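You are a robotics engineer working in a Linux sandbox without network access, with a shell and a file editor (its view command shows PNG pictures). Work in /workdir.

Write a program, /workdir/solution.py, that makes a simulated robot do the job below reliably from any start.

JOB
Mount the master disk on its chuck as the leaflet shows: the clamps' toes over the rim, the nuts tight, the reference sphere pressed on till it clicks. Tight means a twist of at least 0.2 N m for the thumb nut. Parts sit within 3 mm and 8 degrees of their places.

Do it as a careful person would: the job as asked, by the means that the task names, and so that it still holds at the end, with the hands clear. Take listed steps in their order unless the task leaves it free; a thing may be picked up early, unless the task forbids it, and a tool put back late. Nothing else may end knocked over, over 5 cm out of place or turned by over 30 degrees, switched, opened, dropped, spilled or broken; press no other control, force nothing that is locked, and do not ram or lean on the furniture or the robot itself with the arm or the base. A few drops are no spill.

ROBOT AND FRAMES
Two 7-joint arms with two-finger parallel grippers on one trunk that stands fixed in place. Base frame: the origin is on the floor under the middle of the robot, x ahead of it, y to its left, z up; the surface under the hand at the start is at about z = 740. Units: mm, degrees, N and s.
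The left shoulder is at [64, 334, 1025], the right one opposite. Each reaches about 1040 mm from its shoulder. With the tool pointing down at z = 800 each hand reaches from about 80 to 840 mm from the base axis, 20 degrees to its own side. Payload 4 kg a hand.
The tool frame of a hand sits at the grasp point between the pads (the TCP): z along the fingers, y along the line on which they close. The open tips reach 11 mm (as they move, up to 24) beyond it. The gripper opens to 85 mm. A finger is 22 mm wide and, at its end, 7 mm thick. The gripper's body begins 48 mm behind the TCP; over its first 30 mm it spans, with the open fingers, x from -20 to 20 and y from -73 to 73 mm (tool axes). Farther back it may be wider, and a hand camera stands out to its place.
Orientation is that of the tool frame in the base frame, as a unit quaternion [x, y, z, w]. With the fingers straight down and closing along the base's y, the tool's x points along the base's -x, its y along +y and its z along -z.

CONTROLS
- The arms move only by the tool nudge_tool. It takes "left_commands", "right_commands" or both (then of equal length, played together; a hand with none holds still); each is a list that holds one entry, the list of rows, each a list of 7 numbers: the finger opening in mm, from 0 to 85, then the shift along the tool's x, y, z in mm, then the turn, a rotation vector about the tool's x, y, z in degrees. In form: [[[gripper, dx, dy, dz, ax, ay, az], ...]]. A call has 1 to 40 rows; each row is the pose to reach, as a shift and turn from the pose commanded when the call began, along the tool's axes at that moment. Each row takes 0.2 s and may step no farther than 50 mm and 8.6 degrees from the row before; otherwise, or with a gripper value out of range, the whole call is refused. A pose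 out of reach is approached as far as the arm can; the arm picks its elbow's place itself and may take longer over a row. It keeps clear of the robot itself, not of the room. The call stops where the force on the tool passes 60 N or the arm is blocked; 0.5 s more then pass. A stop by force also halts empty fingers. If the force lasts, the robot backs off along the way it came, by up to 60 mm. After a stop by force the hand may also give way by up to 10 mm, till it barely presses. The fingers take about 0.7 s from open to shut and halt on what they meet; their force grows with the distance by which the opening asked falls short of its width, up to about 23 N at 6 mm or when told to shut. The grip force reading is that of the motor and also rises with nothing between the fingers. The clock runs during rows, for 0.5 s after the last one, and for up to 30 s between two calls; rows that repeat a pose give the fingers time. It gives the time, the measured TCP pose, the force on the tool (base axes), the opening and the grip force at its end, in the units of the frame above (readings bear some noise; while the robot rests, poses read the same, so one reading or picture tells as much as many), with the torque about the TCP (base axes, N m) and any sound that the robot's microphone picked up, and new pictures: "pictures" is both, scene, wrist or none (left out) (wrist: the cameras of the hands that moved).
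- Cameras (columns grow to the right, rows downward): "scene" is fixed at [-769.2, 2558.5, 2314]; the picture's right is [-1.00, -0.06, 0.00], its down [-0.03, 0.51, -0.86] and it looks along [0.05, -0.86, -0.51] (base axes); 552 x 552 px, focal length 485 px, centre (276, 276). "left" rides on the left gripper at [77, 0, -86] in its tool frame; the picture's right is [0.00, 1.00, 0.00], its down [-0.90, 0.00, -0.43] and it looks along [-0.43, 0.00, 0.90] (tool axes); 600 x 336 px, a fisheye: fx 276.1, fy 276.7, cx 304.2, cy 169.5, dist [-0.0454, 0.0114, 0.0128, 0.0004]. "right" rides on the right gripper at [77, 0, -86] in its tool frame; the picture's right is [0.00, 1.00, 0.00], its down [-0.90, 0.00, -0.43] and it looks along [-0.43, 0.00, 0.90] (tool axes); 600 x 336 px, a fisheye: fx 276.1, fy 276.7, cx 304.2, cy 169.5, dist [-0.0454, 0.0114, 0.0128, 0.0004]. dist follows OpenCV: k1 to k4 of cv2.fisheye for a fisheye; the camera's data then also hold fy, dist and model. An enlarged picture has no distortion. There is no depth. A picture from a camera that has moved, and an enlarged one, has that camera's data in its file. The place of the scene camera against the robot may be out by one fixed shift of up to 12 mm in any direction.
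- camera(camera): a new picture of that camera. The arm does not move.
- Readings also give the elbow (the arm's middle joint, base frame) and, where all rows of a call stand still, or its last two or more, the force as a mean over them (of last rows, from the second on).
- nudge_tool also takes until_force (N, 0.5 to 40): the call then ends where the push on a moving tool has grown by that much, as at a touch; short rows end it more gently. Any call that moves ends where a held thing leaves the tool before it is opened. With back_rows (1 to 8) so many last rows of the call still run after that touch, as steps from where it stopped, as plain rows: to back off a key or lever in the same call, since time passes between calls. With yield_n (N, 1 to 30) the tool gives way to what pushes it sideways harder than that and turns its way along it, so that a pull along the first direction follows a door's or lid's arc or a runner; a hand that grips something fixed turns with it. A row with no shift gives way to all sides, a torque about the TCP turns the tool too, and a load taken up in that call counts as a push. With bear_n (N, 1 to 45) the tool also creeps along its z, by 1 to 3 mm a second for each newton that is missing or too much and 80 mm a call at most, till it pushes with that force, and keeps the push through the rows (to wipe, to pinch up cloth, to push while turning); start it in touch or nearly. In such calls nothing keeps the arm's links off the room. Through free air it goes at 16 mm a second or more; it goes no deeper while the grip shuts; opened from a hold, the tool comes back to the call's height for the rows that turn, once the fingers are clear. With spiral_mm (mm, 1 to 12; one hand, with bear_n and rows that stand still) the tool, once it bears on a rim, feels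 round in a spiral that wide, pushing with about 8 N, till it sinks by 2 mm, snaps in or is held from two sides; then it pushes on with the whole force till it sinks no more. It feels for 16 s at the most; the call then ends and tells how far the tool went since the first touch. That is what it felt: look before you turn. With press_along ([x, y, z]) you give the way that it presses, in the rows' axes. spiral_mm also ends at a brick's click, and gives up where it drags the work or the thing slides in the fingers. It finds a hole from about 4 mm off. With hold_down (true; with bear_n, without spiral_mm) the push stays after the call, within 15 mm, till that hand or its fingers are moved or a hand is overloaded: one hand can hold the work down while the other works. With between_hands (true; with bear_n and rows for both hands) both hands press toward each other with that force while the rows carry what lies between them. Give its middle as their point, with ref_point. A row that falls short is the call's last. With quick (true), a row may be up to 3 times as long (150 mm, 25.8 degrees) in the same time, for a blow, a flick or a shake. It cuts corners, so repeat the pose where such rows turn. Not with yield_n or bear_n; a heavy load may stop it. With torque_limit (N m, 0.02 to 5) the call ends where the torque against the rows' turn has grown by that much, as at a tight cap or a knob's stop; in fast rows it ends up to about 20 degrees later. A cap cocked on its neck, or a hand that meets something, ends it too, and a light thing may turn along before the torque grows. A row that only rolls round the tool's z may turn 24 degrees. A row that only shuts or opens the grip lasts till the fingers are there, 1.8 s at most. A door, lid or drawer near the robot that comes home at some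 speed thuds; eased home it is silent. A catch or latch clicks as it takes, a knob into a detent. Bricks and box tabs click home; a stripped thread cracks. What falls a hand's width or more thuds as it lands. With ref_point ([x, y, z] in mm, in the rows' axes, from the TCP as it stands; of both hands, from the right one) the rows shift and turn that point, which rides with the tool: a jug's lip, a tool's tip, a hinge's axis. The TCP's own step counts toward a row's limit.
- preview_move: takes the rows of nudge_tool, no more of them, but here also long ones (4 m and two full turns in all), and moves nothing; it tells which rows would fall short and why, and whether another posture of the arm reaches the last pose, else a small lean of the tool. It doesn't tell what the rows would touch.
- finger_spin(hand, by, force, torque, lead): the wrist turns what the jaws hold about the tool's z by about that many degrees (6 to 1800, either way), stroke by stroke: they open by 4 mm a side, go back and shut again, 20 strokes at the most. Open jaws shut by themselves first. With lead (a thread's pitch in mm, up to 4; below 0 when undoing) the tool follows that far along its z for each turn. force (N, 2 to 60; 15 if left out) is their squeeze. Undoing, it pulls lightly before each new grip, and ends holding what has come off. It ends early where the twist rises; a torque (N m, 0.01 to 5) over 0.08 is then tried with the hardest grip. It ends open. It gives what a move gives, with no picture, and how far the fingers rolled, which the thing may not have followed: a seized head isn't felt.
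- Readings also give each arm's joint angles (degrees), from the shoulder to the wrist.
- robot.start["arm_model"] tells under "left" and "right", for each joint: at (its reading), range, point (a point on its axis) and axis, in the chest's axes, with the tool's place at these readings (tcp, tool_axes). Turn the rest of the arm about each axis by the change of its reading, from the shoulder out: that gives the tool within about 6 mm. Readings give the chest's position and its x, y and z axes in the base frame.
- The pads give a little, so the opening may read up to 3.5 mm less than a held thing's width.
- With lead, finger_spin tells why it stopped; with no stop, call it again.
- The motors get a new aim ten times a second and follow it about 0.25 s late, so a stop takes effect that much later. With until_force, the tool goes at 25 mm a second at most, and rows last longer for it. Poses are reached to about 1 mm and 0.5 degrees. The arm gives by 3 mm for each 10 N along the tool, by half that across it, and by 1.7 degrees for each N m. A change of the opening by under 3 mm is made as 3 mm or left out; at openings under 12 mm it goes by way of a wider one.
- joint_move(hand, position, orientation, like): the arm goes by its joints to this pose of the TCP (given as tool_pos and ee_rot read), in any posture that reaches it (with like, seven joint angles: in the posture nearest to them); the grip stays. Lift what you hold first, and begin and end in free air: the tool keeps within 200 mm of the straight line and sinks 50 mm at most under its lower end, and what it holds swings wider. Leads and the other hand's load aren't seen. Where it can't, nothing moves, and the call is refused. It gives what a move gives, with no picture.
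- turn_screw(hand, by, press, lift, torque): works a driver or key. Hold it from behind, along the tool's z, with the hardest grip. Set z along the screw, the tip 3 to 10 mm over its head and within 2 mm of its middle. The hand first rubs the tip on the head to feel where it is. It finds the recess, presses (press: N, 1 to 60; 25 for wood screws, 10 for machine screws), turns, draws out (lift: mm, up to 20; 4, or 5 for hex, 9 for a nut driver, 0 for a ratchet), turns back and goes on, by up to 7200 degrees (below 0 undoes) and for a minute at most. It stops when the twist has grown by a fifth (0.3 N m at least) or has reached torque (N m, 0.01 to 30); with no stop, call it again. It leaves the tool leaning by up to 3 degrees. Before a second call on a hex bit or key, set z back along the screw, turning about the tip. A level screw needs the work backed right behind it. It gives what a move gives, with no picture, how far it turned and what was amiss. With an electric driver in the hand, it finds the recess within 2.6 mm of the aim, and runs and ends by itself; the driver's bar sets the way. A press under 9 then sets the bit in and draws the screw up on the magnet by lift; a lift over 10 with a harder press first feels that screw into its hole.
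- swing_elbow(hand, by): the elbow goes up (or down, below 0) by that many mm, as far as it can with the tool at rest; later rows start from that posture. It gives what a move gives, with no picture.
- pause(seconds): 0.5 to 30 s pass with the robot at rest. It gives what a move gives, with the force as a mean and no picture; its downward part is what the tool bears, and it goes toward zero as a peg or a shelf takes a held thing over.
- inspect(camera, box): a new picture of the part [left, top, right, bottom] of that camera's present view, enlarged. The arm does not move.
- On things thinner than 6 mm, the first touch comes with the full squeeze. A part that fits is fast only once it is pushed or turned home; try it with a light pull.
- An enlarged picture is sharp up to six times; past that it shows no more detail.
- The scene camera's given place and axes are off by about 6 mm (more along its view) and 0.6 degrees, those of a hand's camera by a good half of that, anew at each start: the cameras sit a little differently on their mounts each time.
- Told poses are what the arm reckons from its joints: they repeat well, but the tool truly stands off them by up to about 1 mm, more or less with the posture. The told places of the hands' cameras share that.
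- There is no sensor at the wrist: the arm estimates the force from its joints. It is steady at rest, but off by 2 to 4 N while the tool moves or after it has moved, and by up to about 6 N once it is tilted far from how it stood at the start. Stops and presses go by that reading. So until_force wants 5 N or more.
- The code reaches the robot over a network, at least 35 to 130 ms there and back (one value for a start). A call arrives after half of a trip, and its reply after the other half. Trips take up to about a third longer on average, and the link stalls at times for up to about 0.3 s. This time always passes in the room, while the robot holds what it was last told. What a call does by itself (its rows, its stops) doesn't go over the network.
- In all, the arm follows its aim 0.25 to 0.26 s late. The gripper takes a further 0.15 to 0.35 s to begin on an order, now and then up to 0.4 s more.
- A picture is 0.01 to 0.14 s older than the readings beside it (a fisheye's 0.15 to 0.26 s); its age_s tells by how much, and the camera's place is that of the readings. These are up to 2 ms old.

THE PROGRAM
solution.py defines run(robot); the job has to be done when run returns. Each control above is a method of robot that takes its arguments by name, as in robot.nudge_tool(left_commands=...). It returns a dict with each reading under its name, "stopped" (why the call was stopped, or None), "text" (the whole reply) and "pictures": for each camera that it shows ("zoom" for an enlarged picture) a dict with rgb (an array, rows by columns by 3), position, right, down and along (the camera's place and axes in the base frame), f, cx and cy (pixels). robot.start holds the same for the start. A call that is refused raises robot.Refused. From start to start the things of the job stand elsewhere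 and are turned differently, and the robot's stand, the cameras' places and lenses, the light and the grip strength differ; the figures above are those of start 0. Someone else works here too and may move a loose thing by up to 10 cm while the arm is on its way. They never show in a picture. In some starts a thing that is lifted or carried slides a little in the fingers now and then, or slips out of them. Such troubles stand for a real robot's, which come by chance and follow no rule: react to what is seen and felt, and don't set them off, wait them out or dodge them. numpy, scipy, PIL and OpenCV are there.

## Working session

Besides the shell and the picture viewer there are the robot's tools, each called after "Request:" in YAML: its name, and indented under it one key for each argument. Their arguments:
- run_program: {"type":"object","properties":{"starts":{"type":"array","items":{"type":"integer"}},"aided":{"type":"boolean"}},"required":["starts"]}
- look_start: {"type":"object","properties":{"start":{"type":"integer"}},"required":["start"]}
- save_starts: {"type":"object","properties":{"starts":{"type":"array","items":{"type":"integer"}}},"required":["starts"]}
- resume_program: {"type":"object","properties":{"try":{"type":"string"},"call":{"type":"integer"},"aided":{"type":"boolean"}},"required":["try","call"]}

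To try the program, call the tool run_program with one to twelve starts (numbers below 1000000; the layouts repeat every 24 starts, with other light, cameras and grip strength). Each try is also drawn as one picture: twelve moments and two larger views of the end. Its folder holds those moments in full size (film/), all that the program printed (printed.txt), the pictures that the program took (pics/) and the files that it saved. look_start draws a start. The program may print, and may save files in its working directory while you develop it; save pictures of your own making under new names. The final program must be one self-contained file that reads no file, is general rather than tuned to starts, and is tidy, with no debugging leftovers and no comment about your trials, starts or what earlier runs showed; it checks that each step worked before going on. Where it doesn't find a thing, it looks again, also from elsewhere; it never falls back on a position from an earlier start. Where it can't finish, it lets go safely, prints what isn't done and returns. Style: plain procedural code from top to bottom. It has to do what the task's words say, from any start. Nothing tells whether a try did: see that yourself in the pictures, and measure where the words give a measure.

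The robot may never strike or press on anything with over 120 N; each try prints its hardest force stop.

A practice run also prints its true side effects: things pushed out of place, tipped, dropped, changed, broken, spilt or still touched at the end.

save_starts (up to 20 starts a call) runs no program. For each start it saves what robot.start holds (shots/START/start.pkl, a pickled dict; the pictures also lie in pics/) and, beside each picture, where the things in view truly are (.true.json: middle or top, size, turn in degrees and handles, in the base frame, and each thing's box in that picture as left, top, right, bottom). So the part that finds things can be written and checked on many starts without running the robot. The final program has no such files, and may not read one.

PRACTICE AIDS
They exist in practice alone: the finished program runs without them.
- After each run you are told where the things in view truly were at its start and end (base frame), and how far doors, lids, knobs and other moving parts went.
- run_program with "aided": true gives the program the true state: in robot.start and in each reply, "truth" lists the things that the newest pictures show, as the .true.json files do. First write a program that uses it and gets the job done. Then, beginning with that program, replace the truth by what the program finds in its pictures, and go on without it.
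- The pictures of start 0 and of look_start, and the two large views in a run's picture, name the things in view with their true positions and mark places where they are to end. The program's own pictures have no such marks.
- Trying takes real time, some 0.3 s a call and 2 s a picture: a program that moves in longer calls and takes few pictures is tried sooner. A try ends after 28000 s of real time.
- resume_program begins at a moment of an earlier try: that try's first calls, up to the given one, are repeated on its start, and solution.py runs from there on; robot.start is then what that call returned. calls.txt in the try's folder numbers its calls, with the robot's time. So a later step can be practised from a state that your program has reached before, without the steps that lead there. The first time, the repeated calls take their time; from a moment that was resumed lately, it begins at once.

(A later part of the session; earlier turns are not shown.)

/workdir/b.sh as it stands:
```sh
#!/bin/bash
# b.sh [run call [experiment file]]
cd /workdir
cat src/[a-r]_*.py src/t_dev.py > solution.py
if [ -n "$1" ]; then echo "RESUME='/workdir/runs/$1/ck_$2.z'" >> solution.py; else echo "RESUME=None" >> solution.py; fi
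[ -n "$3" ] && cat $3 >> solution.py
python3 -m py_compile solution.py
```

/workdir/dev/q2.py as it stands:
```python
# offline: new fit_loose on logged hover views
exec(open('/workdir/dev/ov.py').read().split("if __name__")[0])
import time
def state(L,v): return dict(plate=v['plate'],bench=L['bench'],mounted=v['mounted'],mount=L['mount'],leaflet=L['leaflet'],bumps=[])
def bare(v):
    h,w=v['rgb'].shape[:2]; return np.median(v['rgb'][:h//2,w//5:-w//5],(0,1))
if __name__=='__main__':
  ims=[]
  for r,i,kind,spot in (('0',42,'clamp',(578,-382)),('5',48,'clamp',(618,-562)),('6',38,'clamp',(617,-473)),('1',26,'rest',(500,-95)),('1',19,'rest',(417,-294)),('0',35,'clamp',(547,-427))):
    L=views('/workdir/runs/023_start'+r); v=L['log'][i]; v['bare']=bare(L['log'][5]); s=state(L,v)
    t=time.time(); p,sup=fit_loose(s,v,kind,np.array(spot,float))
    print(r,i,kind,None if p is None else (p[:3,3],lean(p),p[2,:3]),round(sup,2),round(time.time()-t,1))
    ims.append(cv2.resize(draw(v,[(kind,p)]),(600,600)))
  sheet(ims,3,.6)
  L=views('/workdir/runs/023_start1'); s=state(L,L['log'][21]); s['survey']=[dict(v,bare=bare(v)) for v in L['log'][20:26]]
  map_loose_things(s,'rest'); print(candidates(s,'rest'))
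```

```bash
cd /workdir; cat src/f_*.py src/g_*.py src/t_dev.py; cat dev/x2.py dev/x4.py dev/q4.py dev/ed.py lg.sh
```

```text
# ---------------------------------------------------------------- mounting

def measure_grip(s, view):
    """Measures how the part sits in the fingers, also where it has slid in them."""
    kind, tool = s["held"], view["tool"]
    axes = tool[:3, [0, 2, 1]] * (1, 1, -1)
    twist = 1.5 if kind == "clamp" else 0.01
    pose, support = refine([view], SHAPES[kind], tool @ s["grip"], (1.5, 0.15, 0.4, 0.7, twist, 1.0), axes=axes)
    if support < 0.7:
        middle = frame((0, 0, 15))
        guesses = [tool @ middle @ frame(turn=(0, tilt, 0)) @ inv(middle) @ s["grip"] for tilt in range(-24, 25, 6)]
        slid, slid_support = best_fit([view], SHAPES[kind], search([view], SHAPES[kind], guesses, (12, 12, 0), 0.8, axes=axes)[:3],
                                      (3, 3, 0.4, 0.7, twist, 5), axes=axes)
        if slid_support > support + 0.08:
            pose, support = slid, slid_support
    if support < 0.45:
        raise Setback(f"the {kind} isn't to be seen in the fingers")
    s["grip"] = inv(tool) @ pose


def measure_seat(s, view, kind, seat, pose):
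    """A seat's pose as the arm reckons it from where it is, seen past the part at this pose.
    It is measured on the plate; the sphere's seat on the disk, which has some play."""
    name, offset = ("disk", DISK_SEAT) if kind == "sphere" else ("plate", np.eye(4))
    covers = [(SHAPES[kind], pose), *(cover for cover in chuck_shapes(s) if cover[0] is not SHAPES[name])]
    found, support = refine([view], SHAPES[name], s["plate"] @ offset, (1.5, 1.5, 0.4, 0.15, 0.15, 0.2), covers,
                            reaches=(12, 8, 5, 3, 2, 2))
    if support < 0.45:
        raise Setback(f"the {name} isn't where it was")
    return found @ inv(offset) @ seat


def bring_over(s, seat):
    """Brings the held part just over its pin. Gives the tool's pose for the part fully home."""
    kind, entry = s["held"], PARTS[s["held"]]["entry"]
    travel(s, raised(holding_pose(kind, s["grip"], s["plate"] @ seat), entry + 22))
    view = look(s)
    measure_grip(s, view)
    goal = holding_pose(kind, s["grip"], measure_seat(s, view, kind, seat, view["tool"] @ s["grip"]))
    settle(s, raised(goal, entry + 3))
    return goal


def lower_on(s, seat):
    """Lowers the held part on to its seat and lets go of it."""
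    for attempt in range(4):
        goal = bring_over(s, seat)
        left = lower(s, goal, 10)
        if attempt and left > 2:
            call(s, "nudge_tool", right_commands=[[[s["gap"], 0, 0, 0, 0, 0, 0]] * 2], bear_n=10, spiral_mm=3)
            left = lower(s, at(tool_pose(s), (*tool_pose(s)[:2, 3], goal[2, 3])), 10)
        if left < 2:
            return let_go(s)
    raise Setback(f"the {s['held']} doesn't go home")


def helix(stud, tool, start, end, step):
    """Tool poses that turn clockwise about a stud, from one angle to another, following the thread."""
    angles = np.linspace(start, end, 2 + int(abs(end - start) / step))[1:]
    return [stud @ frame((0, 0, -angle / 360), (0, 0, -angle)) @ inv(stud) @ tool for angle in angles]


def start_thread(s, seat):
    """Sets the held nut on its stud and gives it a first stroke, till it stands a light pull.
    Gives the stud's pose and the tool's pose at the stroke's start."""
    for _ in range(4):
        goal = bring_over(s, seat)
        stud, height = goal @ s["grip"], lower(s, raised(goal, 6), 6) + 6
        if 4 < height < 9.5:
            tool = raised(goal, height - 1.2)
            follow(s, helix(stud, tool, 0, STROKE, 6))
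            if move(s, raised(tool_pose(s), 6), step=1, until_force=7):
                return stud, raised(tool, 1)
    raise Setback("the nut doesn't take the thread")


def stroke(s, stud, tool, angle, step, limit):
    """Grips the nut afresh with the tool at this pose, and turns it by up to an angle in rows of step degrees.
    Gives the angle turned, and whether the nut resisted with the limit's twist."""
    def turned():
        return yaw_of(tool) - yaw_of(tool_pose(s), yaw_of(tool))

    set_gap(s, PARTS["nut"]["width"] + 9)
    follow(s, helix(stud, tool, turned(), 0, 7.5))
    set_gap(s, 0)
    if opening(s) < PARTS["nut"]["width"] - 4:
        raise Setback("the nut has left its stud")
    stopped = follow(s, helix(stud, tool, 0, angle, step), torque_limit=limit)
    return turned(), "torque grew" in (stopped or "")


def screw_on(s, seat):
    """Screws the held nut down stroke by stroke, slowly once it resists. At the thread's end it has to
    stand the twist three times; two firmer strokes then add a margin."""
    stud, top = start_thread(s, seat)
    s["held"], s["stage"] = None, "threaded"
    total, resisted, proofs = STROKE, False, 0
    for _ in range(45):
        tool, limit = raised(top, -min(total / 360, 6.5)), TIGHT if total < THREAD + 150 else LEAST
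        angle, resisted = stroke(s, stud, tool, *((19, 1) if resisted else (STROKE, 6)), limit)
        total += angle
        proofs += resisted and total > THREAD - 40
        if proofs == 3:
            for _ in range(2):
                stroke(s, stud, tool, 19, 1, FIRM)
            s["stage"] = "fast"
            break
    let_go(s)


def press(s, forces):
    """Presses down with one force after the other, till it clicks."""
    for force in forces:
        move(s, raised(tool_pose(s), -30), step=1.5, until_force=force)
        if "snap" in s["heard"] or "click" in s["heard"]:
            s["stage"] = "fast"
            return


def press_on(s, seat):
    """Presses the held sphere on to the hub till it clicks; from above if it slides in the fingers."""
    for _ in range(4):
        goal, s["heard"] = bring_over(s, seat), ""
        if lower(s, raised(goal, 3), 10) < 2:
            break
    else:
        raise Setback("the sphere doesn't go on the hub")
    press(s, (24, 32))
    let_go(s)
    if s["stage"] != "fast":
        set_gap(s, 0)
        pusher = at(goal, apply(goal @ s["grip"], (0, 0, 30))) @ frame((0, 0, -8 - finger_reach(0)))
        go(s, raised(pusher, 12), step=10)
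        press(s, (28, 40))
        rise(s)


def is_seated(s, kind, seat):
    """Looks at a slant whether a part sits on its seat."""
    set_gap(s, 50)
    hover(s, apply(s["plate"] @ seat, (0, 0, 15)), (15, 25))
    view = look(s)
    target = measure_seat(s, view, kind, seat, s["plate"] @ seat)
    play = 1.5 if kind == "disk" else 0.4
    pose, support = best_fit([view], SHAPES[kind], [raised(target, dz) for dz in (0, 3, 6)],
                             (play, play, 4, 1, 1, 3 if kind == "clamp" else 0.01), covers=chuck_shapes(s))
    off = inv(target) @ pose
    return support > 0.5 and np.linalg.norm(off[:3, 3]) < 2.2 and np.linalg.norm(turn_of(off)) < 5


# ---------------------------------------------------------------- the job

def free_hand(s):
    """Sets down what the hand still holds, and lifts the hand."""
    if s["held"] and opening(s) > 10:
        rise(s)
        set_down(s)
    s["held"] = None
    set_gap(s, 50)
    rise(s)


def mount_part(s, kind, seat):
    """Mounts one part and checks it, with fresh looks after each setback."""
    s["stage"], s["clear"] = "loose", 108.0 if kind == "sphere" else 74.0
    for attempt in range(7):
        try:
            if attempt:
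                free_hand(s)
                look_again(s, kind)
                if is_seated(s, kind, seat):
                    return
            if s["stage"] == "loose":
                fetch(s, kind, seat)
                {"nut": screw_on, "sphere": press_on}.get(kind, lower_on)(s, seat)
            if is_seated(s, kind, seat):
                return
            trouble = f"the {kind} doesn't sit on its seat"
        except Setback as setback:
            trouble = str(setback)
    raise Setback(trouble)


def run(robot):
    s = begin(robot)
    try:
        park_left_hand(s)
        find_plate(s)
        for kind, seat in STEPS:
            mount_part(s, kind, seat)
            s["mounted"].append((kind, seat))
            if kind in ("nut", "sphere") and s["stage"] != "fast":
                print(f"Not confirmed: a {kind} sits on its seat, but wasn't felt or heard to be fast.")
        print("All parts are mounted.")
    except Setback as setback:
        print(f"Stopped, as {setback}. Not done:", ", ".join(kind for kind, _ in STEPS[len(s["mounted"]):]))
    try:
        free_hand(s)
        travel(s, downward((430, -540, BENCH + 330), 0))
    except Setback as setback:
        print(f"The hand isn't back, as {setback}.")


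import pickle,time,sys,zlib
LOG=[]; CK={}; OUT=open('log.txt','w')
def fmt(a): return ' '.join(str(np.round(x,2).tolist() if isinstance(x,(np.ndarray,np.floating,float)) else x) for x in a)
def P(*a): OUT.write(fmt(a)+'\n'); OUT.flush()
def Q(*a): P(*a); print(fmt(a)[:170])
def dev(robot):
    class R:
        start=robot.start; Refused=robot.Refused
        def __getattr__(self,n):
            def f(**k):
                o=getattr(robot,n)(**k); CK['n']=CK.get('n',0)+1
                if o.get('truth'): CK['truth']=o['truth']
                extra={a:b for a,b in o.items() if not a.startswith(('left','right','chest','stopped')) and a not in('clock','text','pictures','truth','head pan, tilt') and b}
                if n=='nudge_tool' and o.get('right_grip_force',0)>CK.get('gf',0): CK['gf']=o['right_grip_force']
                if (o.get('stopped') and 'torque grew' not in o['stopped']) or extra or n=='finger_spin' or 'spiral_mm' in k or CK.get('all'):
                    P('  #',CK['n'],n,(o.get('stopped') or '').split(';')[0].replace('stopped in ','').replace('(right hand)','')[:150],extra or '','pos',o.get('right_tool_pos'),'F',o.get('right_force'),'gap',o.get('right_finger_gap'),*([o.get('right_joint angles')] if CK.get('all') else []))
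                return o
            return f
    G=globals()
    def wrap(name,after=None,before=None):
        f0=G[name]
        def f(*a,**k):
            if before: before(*a,**k)
            try: r=f0(*a,**k)
            except Setback as e:
                if not getattr(e,'seen',0): Q('  !',CK['n'],name,e); e.seen=1
                raise
            if after: after(r,*a,**k)
            return r
        G[name]=f
    def lk(v,s,box=WORK_BOX):
        v['id']=len(LOG); v['fits']=[]
        LOG.append({k:v[k] for k in v if k!='covers'}|dict(gap=opening(s),call=CK['n'],truth=CK.get('truth'),held=s['held'],grip=s['grip'],mounted=list(s['mounted']),plate=s['plate']))
    wrap('look',lk)
    def rf(r,views,thing,guess,*a,**k):
        view=views[0]
        kind=next((k for k,v in SHAPES.items() if v is thing),'plate')
        if 'fits' in view: view['fits'].append((kind,r[0],r[1],guess))
    wrap('refine',rf)
    def sup(v,kind): return max([f[2] for f in v['fits'] if f[0]==kind],default=0.)
    def ds(p): return None if p is None else (p[:3,3].round(1).tolist(),round(lean(p)))
    wrap('fit_nearby',lambda r,s,v,kind,g: P(' v',v['id'],'near',kind,ds(r[0]),r[1]))
    wrap('fit_any_way',lambda r,s,v,kind,spot: P(' v',v[0]['id'],'ANY',kind,ds(r[0]),float(r[1]),'spot',spot))
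    wrap('measure_grip',lambda r,s,v: P(' v',v['id'],'grip',s['grip'][:3,3],'was',LOG[v['id']]['grip'][:3,3],'tilt',s['grip'][:2,2]*57.3,sup(v,s['held']),'gap',opening(s)))
    wrap('measure_seat',lambda r,s,v,kind,seat,pose: P(' v',v['id'],'seat',(r-s['plate']@seat)[:3,3],sup(v,'disk' if kind=='sphere' else 'plate')))
    wrap('see_plate',lambda r,s,centre,*a: None if s['plate'] is None else P(' v',r[0]['id'],'plate again',centre-s['plate'][:2,3],None if r[1] is None else ((r[1]-s['plate'])[:3,3].round(1).tolist(),round(heading((inv(s['plate'])@r[1])[:3,0]),1)),r[2]))
    wrap('bring_over',lambda r,s,seat: P(' goal',r[:3,3],'off',(tool_pose(s)-r)[:3,3],'call',CK['n']))
    def st(r,s,kind,seat):
        v=LOG[-1]; f=max(v['fits'][-3:],key=lambda f:f[2]); o=inv(v['fits'][-3][3])@f[1]; (P if r or CK.get('retry') else Q)(' v',v['id'],'seated',kind,r,o[:3,3],turn_of(o),f[2],'call',CK['n'],'t',s['reply']['clock'])
    wrap('is_seated',st)
    wrap('survey',lambda r,s,shift=0: P(' survey',shift,'call',CK['n']))
    wrap('set_down',lambda r,s,*a: P(' set down',r[:3,3],'call',CK['n']))
    wrap('pick',lambda r,s,kind,plan: P(' took',kind,'gap',opening(s),'call',CK['n']))
    wrap('plan_grasp',lambda r,s,kind,pose,seat: P(' plan','pitch',round(np.degrees(np.arcsin(-r['tool'][2,0]))),'turn',round(yaw_of(r['tool'])-bearing(r['tool'][:3,3])),'w',r['width'],'then',None if r['lie'] is None else round(lean(r['lie'])),'score',float(r['score'])))
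    def sk(r,s,stud,tool,angle,step,limit):
        CK['tot']=CK.get('tot',112)+r[0]; CK.setdefault('sk',[]).append(f"{CK['tot']:.0f}{'s' if step<2 else ''}{'!' if r[1] else ''}") if r[1] or step<2 else 0
    wrap('stroke',sk)
    wrap('screw_on',lambda r,s,seat: P(' strokes',*CK.pop('sk'),CK.pop('tot')))
    wrap('lower',lambda r,s,goal,f: P('  lower left',r,(tool_pose(s)-goal)[:2,3]))
    g0=G['go']
    def go_(s,goal,**k):
        a=tool_pose(s); j=s['reply']['right_joint angles']
        try: g0(s,goal,**k)
        except Setback as e:
            P('  go from',a[:3,3],j,'to',goal[:3,3],'yaw',yaw_of(goal),k,'lean',lean(goal),'got',tool_pose(s)[:3,3],present_yaw(s),s['reply']['right_joint angles']); raise
    G['go']=go_
    def ck(s,kind,seat):
        CK['s']=s; P(kind.upper(),len(s['mounted']),'call',CK.get('n',0))
        d={k:v for k,v in s.items() if k not in('robot','survey','reply')}
        d['maps']={k:(v*255).astype(np.uint8) for k,v in s['maps'].items()}
        open(f"ck_{CK.get('n',0)}.z",'wb').write(zlib.compress(pickle.dumps(d),1))
    wrap('mount_part',before=ck)
    wrap('look_again',lambda r,*a,**k: CK.update(retry=1)); wrap('fetch',lambda r,*a,**k: CK.update(retry=0))
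    wrap('begin',lambda r,robot: CK.update(s=r))
    for n in('lower_on','press_on','find_plate','free_hand','start_thread','find_part'): wrap(n)
    return R()
def dump():
    s=CK['s']; P('grip force',CK.get('gf'))
    for v in LOG:
        for k in [k for k in v if isinstance(k,tuple)]: del v[k]
        v['rgb']=cv2.imencode('.jpg',v['rgb'],[cv2.IMWRITE_JPEG_QUALITY,97,cv2.IMWRITE_JPEG_SAMPLING_FACTOR,cv2.IMWRITE_JPEG_SAMPLING_FACTOR_444])[1]
    pickle.dump(dict(log=LOG,**{k:s.get(k) for k in('mount','plate','leaflet','bench')}),open('log.pkl','wb'))
def restore(robot,path):
    s=pickle.loads(zlib.decompress(open(path,'rb').read())); s['maps']={k:(v/255.).astype(np.float32) for k,v in s['maps'].items()}
    s.setdefault('clear',74.); s.setdefault('heard',''); s.setdefault('bumps',[]); s.setdefault('there at first',s['maps']['clutter']>.5); s.setdefault('fresh',False); s.setdefault('bare',np.array([125.,128,115])); s['robot']=robot; s['reply']=robot.start; CK['n']=int(path.split('_')[-1][:-2]); CK['s']=s
    return s
real_run=run
def run(robot):
    try:
        if RESUME:
            s=restore(dev(robot),RESUME)
            if 'experiment' in globals(): return experiment(s)
            for kind,seat in STEPS[len(s['mounted']):]: mount_part(s,kind,seat); s['mounted'].append((kind,seat))
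        else: real_run(dev(robot))
    finally: dump()
def experiment(s):
    s['gap']=50.; k0=STEPS[len(s['mounted'])][0]; look_again(s,k0)
    for kind,seat in STEPS[len(s['mounted']):]:
        if kind!=k0: break
        mount_part(s,kind,seat); s["mounted"].append((kind,seat))
DROPS={0,2,3,4,6,7,9,10}
_dev=dev
def dev(robot):
    r=_dev(robot); G=globals(); b0=G['bring_over']; done=set(); rng=np.random.default_rng(int(robot.start['right_tool_pos'][0]*10))
    def bo(s,seat):
        n=len(s['mounted'])
        if n in DROPS and n not in done:
            done.add(n); a=tool_pose(s); b=(s['plate']@seat)[:3,3]; d=b[:2]-a[:2,3]; t=rng.uniform(0.3,1.0)
            p=np.r_[a[:2,3]+t*d,a[2,3]]; k=0.3 if s['held']=='disk' else 1
            g=above(s,frame(p,(*rng.uniform(-25*k,25*k,2),0))@at(a,0))
            if overreach(g)>0 or clearance(g,50,leaflet_points(s))<10: g=at(a,p)
            try: travel(s,g)
            except Setback: pass
            s['gap']=60.; u=d/np.linalg.norm(d)*rng.uniform(0,50)*(t<0.85)
            o=tool_pose(s); follow(s,[frame((*(u*j/4),0))@o for j in range(1,5)])
            P(' DROP',s['held'],(p-s['plate'][:3,3])[:2]); CK['dropped']=s['held']; s['held']=None
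            raise Setback('test drop')
        return b0(s,seat)
    G['bring_over']=bo
    s0=G['survey']
    def sv(s,shift=0.):
        s0(s,shift); seen={}
        for v in LOG[-6:]:
            for t in v['truth'] or []:
                if CK.get('dropped') and t['name'].split()[-1]==CK['dropped']: seen[tuple(np.round(t['centre']).astype(int).tolist())]=round(t.get('tilt',0) or 0)
        if seen: P('  truth',seen)
    G['survey']=sv
    return r
exec(open('/workdir/dev/q2.py').read().split("if __name__=='__main__':\n  ims")[0])
from multiprocessing import Pool
def one(c):
    r,i,j,kind,spot=c
    L=views('/workdir/runs/029_start'+r); v=L['log'][i]; s=state(L,v); t=time.time()
    p,sup=fit_any_way(s,[v,L['log'][j]],kind,np.array(spot,float))
    return f"{c} {None if p is None else (hold_point(kind,p),round(lean(p)))} {sup:.2f} {time.time()-t:.0f}s"
with Pool(2) as P_: print(*P_.map(one,[('14',134,135,'clamp',(590,-404)),('14',39,40,'rest',(552,-76)),('14',53,54,'rest',(624,-76)),('14',58,59,'rest',(694,-74)),('14',70,71,'rest',(764,-74)),('14',80,83,'rest',(556,-424)),('14',84,85,'rest',(420,-400)),('14',100,101,'disk',(664,-336)),('8',142,143,'nut',(500,-560)),('8',157,161,'nut',(630,-345)),('8',158,159,'nut',(640,-375)),('13',138,139,'nut',(440,-620))],1),sep='\n')
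def sub(f,a,b):
    f='/workdir/src/'+f; t=open(f).read(); assert t.count(a)==1,(f,a,t.count(a)); open(f,'w').write(t.replace(a,b))
def func(f,name,new):
    import re
    f='/workdir/src/'+f; t=open(f).read(); i=t.index('def '+name+'(')
    m=re.search(r'\n\n\n(?=\S)|\n*\Z',t[i:]); open(f,'w').write(t[:i]+new.strip('\n')+t[i+m.start():])
A,B,C,D,P,F,G,T='a_models.py b_vision.py c_arm.py d_survey.py e_pick.py f_mount.py g_run.py t_dev.py'.split()
#!/bin/bash
sed 's/the force on the tool changed by as much as was asked/FORCE/; s/the torque grew by the amount asked/TORQUE/; s/nudge_tool //' /workdir/runs/$1/log.txt | cut -c1-${W:-190}
```

```bash
cd /workdir; ./b.sh; time python3 dev/q4.py
```

```text
('14', 134, 135, 'clamp', (590, -404)) (array([ 593.24, -400.6 ,  770.59]), 77) 0.81 39s
('14', 39, 40, 'rest', (552, -76)) (array([550.6 , -82.26, 753.75]), 148) 0.39 10s
('14', 53, 54, 'rest', (624, -76)) (array([620.35, -81.6 , 766.63]), 138) 0.45 9s
('14', 58, 59, 'rest', (694, -74)) (array([687.07, -81.28, 752.72]), 89) 0.46 10s
('14', 70, 71, 'rest', (764, -74)) (array([762.6 , -77.78, 747.2 ]), 0) 0.00 5s
('14', 80, 83, 'rest', (556, -424)) (array([ 558.62, -421.6 ,  749.93]), 88) 0.76 8s
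('14', 84, 85, 'rest', (420, -400)) (array([ 419.78, -401.43,  750.09]), 91) 0.85 8s
('14', 100, 101, 'disk', (664, -336)) (array([ 657.21, -334.69,  775.6 ]), 21) 0.72 14s
('8', 142, 143, 'nut', (500, -560)) (array([ 499.4 , -561.17,  753.43]), 91) 0.79 12s
('8', 157, 161, 'nut', (630, -345)) (array([ 610.54, -340.36,  805.88]), 31) 0.39 13s
('8', 158, 159, 'nut', (640, -375)) None 0.00 10s
('13', 138, 139, 'nut', (440, -620)) (array([ 439.07, -621.11,  744.97]), 178) 0.76 12s
real	1m26.920s
user	2m34.018s
sys	0m3.787s
```

```bash
cd /workdir; ls runs/029_start13 | head -40; ./lg.sh 029_start13 | sed -n '/^NUT 7/,$p' | head -70
```

```text
calls.txt
ck_194.z
ck_219.z
ck_288.z
ck_32.z
ck_357.z
ck_479.z
ck_523.z
ck_608.z
ck_772.z
ck_898.z
film
film.png
log.pkl
log.txt
pics
printed.txt
solution.py
NUT 7 call 608
 v 114 loose nut [616.79, -543.91, 740.12] (0, [0.0, 0.0, 1.0]) 0.94 spot [618.0, -544.0]
 plan pitch 0 turn 50 w 26 then None score -0.75
  lower left -2.77 [-0.1, -0.29]
 took nut gap 26.1 call 620
 DROP nut [61.84, -60.45]
  ! 622 start_thread test drop
 survey 0.0 call 642
  truth {(632, -693, 747): 0, (531, -591, 747): 0, (708, -468, 747): 180}
 v 122 plate again [-3.56, -0.22] ([-0.1, 0.6, 0.3], np.float64(-120.2)) 0.83
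 v 123 seat [-0.2, -0.03, -0.03] 0.91
 v 123 seated nut False [-0.01, 0.0, -0.18] [-0.01, 0.01, -0.0] 0.15 call 650 t 1168.8
 v 124 loose nut [530.85, -591.15, 740.12] (0, [0.0, 0.0, 1.0]) 0.94 spot [530.0, -590.0]
 plan pitch 0 turn 43 w 26 then None score -0.77
  lower left -2.45 [-0.16, -0.03]
 took nut gap 26.1 call 662
 v 126 grip [0.06, -0.07, 27.61] was [-0.11, 0.0, 27.6] tilt [-0.03, -0.1] 0.95 gap 26.1
 v 126 seat [-0.2, 0.36, -0.11] 0.6
 goal [666.43, -382.84, 809.62] off [0.07, -0.16, 11.78] call 670
  # 671 row 4 : FORCE  pos [666.7, -382.9, 816.7] F [0.6, -0.4, -0.9] gap 26.1
  lower left 1.08 [0.27, -0.06]
  # 673 row 6 : FORCE  pos [666.6, -383.4, 816.6] F [1.7, -0.8, 0.0] gap 26.1
 strokes 2187! 2190s! 2190s! 2198s! 2216s 2215.77
 v 127 seat [0.02, 0.01, 0.05] 0.91
 v 127 seated nut True [-0.1, -0.02, 0.3] [0.03, -0.15, -0.0] 0.82 call 772 t 1482.1
NUT 8 call 772
 v 128 loose nut [631.42, -693.14, 740.14] (0, [0.0, 0.0, 1.0]) 0.92 spot [632.0, -694.0]
 plan pitch 0 turn 47 w 26 then None score -0.76
  lower left -3.02 [0.22, 0.62]
 took nut gap 26.1 call 784
 v 130 grip [0.63, -0.06, 27.24] was [0.6, 0.0, 27.23] tilt [-0.46, -0.01] 0.94 gap 26.1
 v 130 seat [-0.04, -0.05, -0.18] 0.68
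 goal [544.24, -314.4, 809.18] off [-0.34, -0.6, 11.42] call 792
  # 793 row 5 : FORCE  pos [544.4, -313.6, 816.3] F [-0.1, -0.6, 0.5] gap 26.1
  lower left 1.12 [0.16, 0.8]
  # 795 row 6 : FORCE  pos [544.4, -313.8, 815.9] F [2.8, 1.5, -0.6] gap 26.1
 strokes 405! 424s 2171! 2179s! 2183s! 2188s! 2198s! 2198.02
 v 131 seat [-0.01, -0.01, -0.07] 0.87
 v 131 seated nut True [0.02, 0.09, 0.19] [-0.19, -0.01, -0.0] 0.86 call 898 t 1813.1
NUT 9 call 898
 v 132 loose nut [707.74, -468.6, 755.08] (180, [-0.0, -0.0, -1.0]) 0.76 spot [706.0, -468.0]
 plan pitch 0 turn 57 w 26 then 180 score -7.03
  lower left -3.08 [0.65, 0.12]
 took nut gap 25.7 call 910
  lower left -3.3 [-0.02, 0.54]
  lower left -0.2 [0.38, 0.54]
 set down [440.0, -620.0, 740.12] call 916
 v 134 loose nut [439.19, -620.4, 755.07] (180, [0.0, -0.0, -1.0]) 0.77 spot [440.0, -620.0]
 plan pitch 0 turn 53 w 26 then 180 score -7.01
  lower left -1.97 [0.25, 0.99]
 took nut gap 25.4 call 929
  lower left -3.61 [-0.53, 0.0]
  lower left -0.01 [-0.03, -0.3]
 set down [440.0, -620.0, 740.12] call 935
 v 136 loose nut [439.09, -620.6, 755.07] (180, [0.0, -0.0, -1.0]) 0.78 spot [440.0, -620.0]
 plan pitch 0 turn 52 w 26 then 180 score -7.01
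  lower left -3.68 [0.82, 0.61]
 took nut gap 25.7 call 948
  lower left -3.0 [0.26, 0.25]
  # 952 row 7 : FORCE  pos [439.4, -621.0, 765.8] F [1.0, -1.7, 1.2] gap 25.7
  lower left -0.0 [0.06, -0.15]
 set down [440.0, -620.0, 740.12] call 954
 v 138 loose nut [438.46, -620.97, 736.46] (1, [-0.01, 0.02, 1.0]) 0.74 spot [440.0, -620.0]
 plan pitch 0 turn 52 w 26 then None score -0.75
  lower left -2.48 [0.61, 0.23]
 took nut gap 26.1 call 967
 DROP nut [-96.49, -159.9]
  ! 969 start_thread test drop
 survey 0.0 call 989
  truth {(544, -314, 790): 0, (666, -383, 790): 0, (486, -576, 747): 180}
```

```bash
cd /workdir; ./b.sh 029_start13 898
```

```text
(no output)
```

Request:
resume_program:
  try: "029_start13"
  call: 898

```text
start 13: the program ran to its end; ended at 2321 s after 210 calls; force stops 0; side effects: none; picture: runs/030_start13/film.png
truly, at the start (base frame, mm): chuck plate middle [585.0, -384.0, 765.0], turned -90.0 degrees; disk rest middle [403.0, -147.0, 752.0], turned -103.0 degrees; disk rest middle [392.0, -235.0, 752.0], turned 177.0 degrees; disk rest middle [408.0, -451.0, 752.0], turned 140.0 degrees; master disk middle [576.0, -202.0, 765.0], turned 89.0 degrees; toe clamp middle [438.0, -617.0, 753.0], turned -85.0 degrees; toe clamp middle [714.0, -558.0, 753.0], turned -31.0 degrees; thumb nut middle [632.0, -693.0, 747.0], turned 108.0 degrees; thumb nut middle [531.0, -591.0, 747.0], turned 138.0 degrees; thumb nut middle [617.0, -544.0, 747.0], turned 57.0 degrees; reference sphere middle [512.0, -529.0, 750.0], turned -94.0 degrees; slotted holder middle [500.0, -50.0, 757.0], turned -90.0 degrees; gold flat middle [548.0, 35.0, 768.0], turned -90.0 degrees; slotted holder middle [570.0, -50.0, 757.0], turned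 -90.0 degrees; blue lens middle [586.0, 35.0, 768.0], turned -90.0 degrees; white screen middle [624.0, 35.0, 768.0], turned -90.0 degrees
truly, at the end (base frame, mm): chuck plate middle [585.0, -384.0, 765.0], turned -90.0 degrees; disk rest middle [520.0, -384.0, 768.0], turned -107.0 degrees; disk rest middle [618.0, -327.0, 768.0], turned 113.0 degrees; disk rest middle [619.0, -440.0, 768.0], turned 109.0 degrees; master disk middle [587.0, -384.0, 787.0], turned 93.0 degrees; toe clamp middle [549.0, -321.0, 769.0], turned 120.0 degrees; toe clamp middle [658.0, -384.0, 769.0], turned 0.0 degrees; toe clamp middle [549.0, -446.0, 769.0], turned -120.0 degrees; thumb nut middle [544.0, -314.0, 790.0], turned -52.0 degrees; thumb nut middle [666.0, -383.0, 790.0], turned -31.0 degrees; thumb nut middle [545.0, -454.0, 790.0], turned -59.0 degrees; reference sphere middle [587.0, -384.0, 816.0], turned 79.0 degrees; disk pad middle [576.0, -202.0, 744.0], turned 89.0 degrees; leaflet middle [869.0, -400.0, 873.0], turned -90.0 degrees; slotted holder middle [570.0, -50.0, 757.0], turned -90.0 degrees; breadboard middle [605.0, 235.0, 752.0], turned -90.0 degrees
```

```bash
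cd /workdir; ./lg.sh 030_start13; cat runs/030_start13/printed.txt
```

```text
NUT 9 call 898
 v 0 near nut ([706.0, -469.6, 740.1], 0) 0.66
 v 0 ANY nut ([708.1, -468.3, 754.2], 178) 0.76 spot [706.0, -468.0]
 plan pitch 44 turn 91 w 26 then 91 score -0.16
 v 2 near nut ([707.8, -467.9, 754.3], 178) 0.74
  lower left -2.44 [0.27, -0.57]
 took nut gap 26.1 call 913
  lower left -3.07 [-0.15, 0.38]
  lower left -0.27 [-0.05, 0.58]
 set down [440.0, -620.0, 740.12] call 919
 v 3 near nut ([448.6, -625.8, 740.1], 0) 0.39
 v 3 ANY nut ([454.7, -620.6, 751.2], 88) 0.74 spot [440.0, -620.0]
 plan pitch 44 turn 77 w 26 then 0 score -0.11
 v 5 near nut ([455.6, -619.9, 751.3], 88) 0.6
  lower left -2.6 [-0.03, 0.17]
 took nut gap 25.4 call 934
  lower left -2.62 [-0.17, -0.53]
  # 937 row 7 : FORCE  pos [452.6, -617.6, 764.9] F [0.0, -1.5, 1.4] gap 25.4
  lower left -0.12 [-0.07, 0.57]
 set down [440.0, -620.0, 740.12] call 939
 v 6 near nut ([440.7, -619.5, 740.1], 0) 0.95
 plan pitch 0 turn 53 w 26 then None score -0.76
 v 7 near nut ([440.6, -619.5, 740.1], 0) 0.95
  lower left -1.97 [0.5, -0.39]
 took nut gap 25.7 call 951
 v 8 grip [0.44, 0.02, 27.99] was [0.4, -0.0, 27.99] tilt [0.02, 0.16] 0.95 gap 25.7
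 v 8 seat [-0.29, 0.08, -0.05] 0.87
 goal [544.96, -454.41, 810.06] off [-0.36, 0.31, 11.04] call 957
  # 958 row 4 : FORCE  pos [545.3, -454.1, 816.9] F [0.1, -0.3, -0.3] gap 25.4
  lower left 0.84 [0.34, 0.31]
  # 960 row 6 : FORCE  pos [545.3, -454.1, 816.6] F [0.2, 0.0, -0.4] gap 25.4
 strokes 654! 672s 2179! 2180s! 2181s! 2200s 2219s 2218.93
 v 9 seat [-0.17, 0.25, -0.14] 0.79
 v 9 seated nut True [0.08, -0.01, -0.12] [0.04, 0.16, -0.0] 0.84 call 1063 t 2239.2
SPHERE 10 call 1063
 v 10 near sphere ([508.5, -521.4, 740.1], 0) 0.32
 v 10 near sphere ([512.6, -510.3, 753.2], 100) 0.86
 plan pitch 45 turn 111 w 22 then 0 score -0.24
 v 11 near sphere ([513.3, -510.2, 753.3], 100) 0.98
  lower left -2.32 [0.27, -0.54]
 took sphere gap 21.8 call 1076
  lower left -4.2 [-0.69, 0.44]
  lower left 0.4 [0.01, -0.66]
 set down [540.0, -600.0, 740.12] call 1082
 v 12 near sphere ([539.4, -600.8, 740.1], 0) 0.93
 plan pitch 0 turn 44 w 22 then None score -0.02
 v 13 near sphere ([539.5, -600.4, 740.2], 0) 0.96
  lower left -2.36 [1.32, 0.05]
 took sphere gap 21.8 call 1094
 v 14 grip [1.11, 0.0, 29.47] was [1.01, 0.0, 29.45] tilt [0.19, -0.02] 0.86 gap 21.8
 v 14 seat [-0.04, -0.03, 0.01] 0.85
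 goal [586.38, -382.93, 825.6] off [0.02, 0.33, 10.2] call 1100
  lower left -0.8 [0.32, -0.07]
  # 1102 row 15 : FORCE {'heard': 'snap'} pos [587.5, -383.1, 821.1] F [-2.0, 1.6, 0.2] gap 21.8
 v 15 seat [1.83, 0.19, -0.13] 0.86
 v 15 seated sphere True [-0.04, -0.13, 0.13] [-0.03, -0.05, -0.0] 0.91 call 1108 t 2321.2
grip force 43.4
```

```bash
cd /workdir; ./b.sh
```

```text
(no output)
```

Request:
run_program:
  starts: [40,44,39,41]

```text
start 40: the program ran to its end; ended at 469 s after 271 calls; force stops 0; side effects: none; picture: runs/031_start40/film.png
truly, at the start (base frame, mm): chuck plate middle [736.0, -405.0, 765.0], turned -178.0 degrees; disk rest middle [557.0, -215.0, 752.0], turned 88.0 degrees; disk rest middle [554.0, -344.0, 752.0], turned -168.0 degrees; disk rest middle [593.0, -257.0, 752.0], turned 131.0 degrees; master disk middle [770.0, -212.0, 764.0], turned -81.0 degrees; toe clamp middle [579.0, -605.0, 753.0], turned -24.0 degrees; toe clamp middle [522.0, -427.0, 753.0], turned 63.0 degrees; toe clamp middle [642.0, -644.0, 753.0], turned 46.0 degrees; thumb nut middle [520.0, -733.0, 747.0], turned 174.0 degrees; thumb nut middle [615.0, -714.0, 747.0], turned -58.0 degrees; thumb nut middle [490.0, -566.0, 747.0], turned -34.0 degrees; reference sphere middle [726.0, -709.0, 750.0], turned -134.0 degrees; slotted holder middle [600.0, -100.0, 757.0], turned -90.0 degrees; gold flat middle [648.0, -15.0, 768.0], turned -90.0 degrees; slotted holder middle [670.0, -100.0, 757.0], turned -90.0 degrees; blue lens middle [686.0, -15.0, 768.0], turned -90.0 degrees
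truly, at the end (base frame, mm): chuck plate middle [725.0, -403.0, 765.0], turned -171.0 degrees; disk rest middle [714.0, -339.0, 768.0], turned 100.0 degrees; disk rest middle [786.0, -427.0, 768.0], turned -166.0 degrees; disk rest middle [673.0, -444.0, 768.0], turned 134.0 degrees; master disk middle [726.0, -403.0, 787.0], turned -60.0 degrees; toe clamp middle [736.0, -474.0, 769.0], turned -81.0 degrees; toe clamp middle [658.0, -377.0, 769.0], turned 160.0 degrees; toe clamp middle [781.0, -357.0, 769.0], turned 37.0 degrees; thumb nut middle [788.0, -352.0, 796.0], turned -62.0 degrees; thumb nut middle [615.0, -714.0, 747.0], turned -58.0 degrees; thumb nut middle [490.0, -566.0, 747.0], turned -34.0 degrees; reference sphere middle [726.0, -709.0, 750.0], turned -134.0 degrees; disk pad middle [715.0, -240.0, 744.0], turned 90.0 degrees; leaflet middle [951.0, -557.0, 873.0], turned -90.0 degrees; slotted holder middle [810.0, -100.0, 757.0], turned -90.0 degrees; slotted holder middle [740.0, -100.0, 757.0], turned -90.0 degrees
  ! 258 bring_over a move didn't arrive: stopped in row 2 (right hand): the arm was blocked; the commanded pose is now the measured one
  ! 260 free_hand a move didn't arrive: stopped in row 2 (right hand): the arm was blocked; the commanded pose is now the measured one
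  ! 262 free_hand a move didn't arrive: stopped in row 2 (right hand): the arm was blocked; the commanded pose is now the measured one
  ! 264 free_hand a move didn't arrive: stopped in row 2 (right hand): the arm was blocked; the commanded pose is now the measured one
  ! 266 free_hand a move didn't arrive: stopped in row 2 (right hand): the arm was blocked; the commanded pose is now the measured one
  ! 268 free_hand a move didn't arrive: stopped in row 2 (right hand): the arm was blocked; the commanded pose is now the measured one
  ! 270 free_hand a move didn't arrive: stopped in row 2 (right hand): the arm was blocked; the commanded pose is now the measured one
  ! 270 mount_part a move didn't arrive: stopped in row 2 (right hand): the arm was blocked; the commanded pose is now the measured one
Stopped, as a move didn't arrive: stopped in row 2 (right hand): the arm was blocked; the commanded pose is now the measured one. Not done: nut, nut, nut, sphere
  ! 271 free_hand a move didn't arrive: stopped in row 2 (right hand): the held thing left the tool; the commanded pose is now the measured one
The hand isn't back, as a move didn't arrive: stopped in row 2 (right hand): the held thing left the tool; the commanded pose is now the measured one.

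start 44: the program ran to its end; ended at 2104 s after 943 calls; force stops 0; side effects: none; picture: runs/031_start44/film.png
truly, at the start (base frame, mm): chuck plate middle [728.0, -373.0, 765.0], turned -89.0 degrees; disk rest middle [508.0, -278.0, 752.0], turned 93.0 degrees; disk rest middle [472.0, -473.0, 752.0], turned -118.0 degrees; master disk middle [750.0, -172.0, 765.0], turned -98.0 degrees; toe clamp middle [630.0, -556.0, 753.0], turned -175.0 degrees; toe clamp middle [562.0, -582.0, 753.0], turned 93.0 degrees; toe clamp middle [700.0, -615.0, 753.0], turned -129.0 degrees; thumb nut middle [646.0, -670.0, 747.0], turned 178.0 degrees; thumb nut middle [788.0, -582.0, 747.0], turned -16.0 degrees; thumb nut middle [578.0, -484.0, 747.0], turned 121.0 degrees; reference sphere middle [514.0, -397.0, 750.0], turned 96.0 degrees; slotted holder middle [600.0, -50.0, 757.0], turned -90.0 degrees; gold flat middle [648.0, 35.0, 768.0], turned -90.0 degrees; slotted holder middle [670.0, -50.0, 757.0], turned -90.0 degrees; blue lens middle [686.0, 35.0, 768.0], turned -90.0 degrees; slotted block middle [705.0, 35.0, 749.0], turned -90.0 degrees
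truly, at the end (base frame, mm): chuck plate middle [728.0, -373.0, 765.0], turned -89.0 degrees; disk rest middle [760.0, -315.0, 768.0], turned -51.0 degrees; disk rest middle [663.0, -374.0, 768.0], turned 80.0 degrees; disk rest middle [763.0, -429.0, 768.0], turned -106.0 degrees; master disk middle [730.0, -373.0, 787.0], turned -112.0 degrees; toe clamp middle [693.0, -436.0, 769.0], turned -119.0 degrees; toe clamp middle [801.0, -371.0, 769.0], turned 3.0 degrees; toe clamp middle [691.0, -311.0, 769.0], turned 121.0 degrees; thumb nut middle [690.0, -444.0, 790.0], turned 7.0 degrees; thumb nut middle [809.0, -371.0, 790.0], turned -4.0 degrees; thumb nut middle [686.0, -304.0, 790.0], turned -51.0 degrees; reference sphere middle [730.0, -373.0, 816.0], turned 24.0 degrees; breadboard middle [705.0, 235.0, 752.0], turned -90.0 degrees; gold flat middle [648.0, 35.0, 768.0], turned -90.0 degrees
  ! 124 pick a move didn't arrive: stopped in row 6 (right hand): the held thing left the tool; the commanded pose is now the measured one
  ! 278 pick a move didn't arrive: stopped in row 7 (right hand): the held thing left the tool; the commanded pose is now the measured one
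  ! 321 pick the fingers didn't close on the clamp
  ! 844 set_down a move didn't arrive: stopped in row 18 (right hand): the held thing left the tool; the commanded pose is now the measured one
All parts are mounted.

start 39: the program ran to its end; ended at 1613 s after 720 calls; force stops 0; side effects: none; picture: runs/031_start39/film.png
truly, at the start (base frame, mm): chuck plate middle [617.0, -383.0, 765.0], turned -79.0 degrees; disk rest middle [371.0, -348.0, 752.0], turned -93.0 degrees; disk rest middle [449.0, -198.0, 752.0], turned 122.0 degrees; disk rest middle [471.0, -260.0, 752.0], turned 93.0 degrees; master disk middle [588.0, -169.0, 765.0], turned 73.0 degrees; toe clamp middle [398.0, -297.0, 753.0], turned 136.0 degrees; toe clamp middle [601.0, -582.0, 753.0], turned 81.0 degrees; toe clamp middle [703.0, -681.0, 753.0], turned 115.0 degrees; thumb nut middle [446.0, -620.0, 747.0], turned -164.0 degrees; thumb nut middle [549.0, -661.0, 747.0], turned 52.0 degrees; thumb nut middle [344.0, -409.0, 747.0], turned -98.0 degrees; reference sphere middle [358.0, -493.0, 750.0], turned 13.0 degrees; slotted holder middle [500.0, -50.0, 757.0], turned -90.0 degrees; gold flat middle [548.0, 35.0, 768.0], turned -90.0 degrees; slotted holder middle [570.0, -50.0, 757.0], turned -90.0 degrees; blue lens middle [586.0, 35.0, 768.0], turned -90.0 degrees
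truly, at the end (base frame, mm): chuck plate middle [617.0, -383.0, 765.0], turned -79.0 degrees; disk rest middle [639.0, -321.0, 768.0], turned -87.0 degrees; disk rest middle [553.0, -395.0, 768.0], turned 91.0 degrees; disk rest middle [660.0, -433.0, 768.0], turned 72.0 degrees; master disk middle [618.0, -383.0, 787.0], turned 59.0 degrees; toe clamp middle [570.0, -328.0, 769.0], turned 131.0 degrees; toe clamp middle [688.0, -370.0, 769.0], turned 10.0 degrees; toe clamp middle [593.0, -451.0, 769.0], turned -109.0 degrees; thumb nut middle [564.0, -321.0, 790.0], turned 33.0 degrees; thumb nut middle [590.0, -459.0, 790.0], turned -126.0 degrees; thumb nut middle [697.0, -368.0, 790.0], turned 80.0 degrees; reference sphere middle [618.0, -383.0, 816.0], turned 84.0 degrees; breadboard middle [605.0, 235.0, 752.0], turned -90.0 degrees; gold flat middle [548.0, 35.0, 768.0], turned -90.0 degrees; blue lens middle [586.0, 35.0, 768.0], turned -90.0 degrees; white screen middle [624.0, 35.0, 768.0], turned -90.0 degrees
All parts are mounted.

start 41: the program ran to its end; ended at 4636 s after 1519 calls; force stops 0; side effects: none; picture: runs/031_start41/film.png
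truly, at the start (base frame, mm): chuck plate middle [656.0, -443.0, 765.0], turned -91.0 degrees; disk rest middle [508.0, -475.0, 752.0], turned 91.0 degrees; disk rest middle [498.0, -378.0, 752.0], turned 96.0 degrees; disk rest middle [441.0, -364.0, 752.0], turned -76.0 degrees; master disk middle [674.0, -225.0, 765.0], turned 119.0 degrees; toe clamp middle [733.0, -584.0, 753.0], turned 158.0 degrees; toe clamp middle [488.0, -601.0, 753.0], turned -65.0 degrees; toe clamp middle [558.0, -674.0, 753.0], turned 153.0 degrees; thumb nut middle [661.0, -710.0, 747.0], turned 74.0 degrees; thumb nut middle [660.0, -605.0, 747.0], turned 158.0 degrees; thumb nut middle [428.0, -494.0, 747.0], turned 17.0 degrees; reference sphere middle [662.0, -657.0, 750.0], turned 5.0 degrees; slotted holder middle [550.0, -100.0, 757.0], turned -90.0 degrees; gold flat middle [598.0, -15.0, 768.0], turned -90.0 degrees; blue lens middle [636.0, -15.0, 768.0], turned -90.0 degrees; slotted holder middle [620.0, -100.0, 757.0], turned -90.0 degrees
truly, at the end (base frame, mm): chuck plate middle [657.0, -443.0, 765.0], turned -91.0 degrees; disk rest middle [691.0, -387.0, 768.0], turned 106.0 degrees; disk rest middle [591.0, -442.0, 768.0], turned 88.0 degrees; disk rest middle [688.0, -501.0, 768.0], turned -86.0 degrees; master disk middle [656.0, -444.0, 787.0], turned 99.0 degrees; toe clamp middle [730.0, -445.0, 769.0], turned -2.0 degrees; toe clamp middle [622.0, -379.0, 769.0], turned 119.0 degrees; toe clamp middle [619.0, -504.0, 769.0], turned -121.0 degrees; thumb nut middle [737.0, -445.0, 796.0], turned 114.0 degrees; thumb nut middle [614.0, -512.0, 790.0], turned -30.0 degrees; thumb nut middle [618.0, -372.0, 790.0], turned -160.0 degrees; reference sphere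 middle [662.0, -657.0, 750.0], turned 5.0 degrees; breadboard middle [655.0, 185.0, 752.0], turned -90.0 degrees; gold flat middle [598.0, -15.0, 768.0], turned -90.0 degrees
  ! 144 pick the clamp isn't where it was
  ! 552 bring_over a move didn't arrive: stopped in row 3 (right hand): the held thing left the tool; the commanded pose is now the measured one
  ! 775 pick the fingers met something above the nut
  ! 922 pick the nut isn't where it was
  ! 1144 find_part no nut is to be seen
  ! 1219 pick the nut isn't where it was
  ! 1294 pick the nut isn't where it was
  ! 1516 find_part no nut is to be seen
  ! 1516 mount_part no nut is to be seen
Stopped, as no nut is to be seen. Not done: nut, sphere
```

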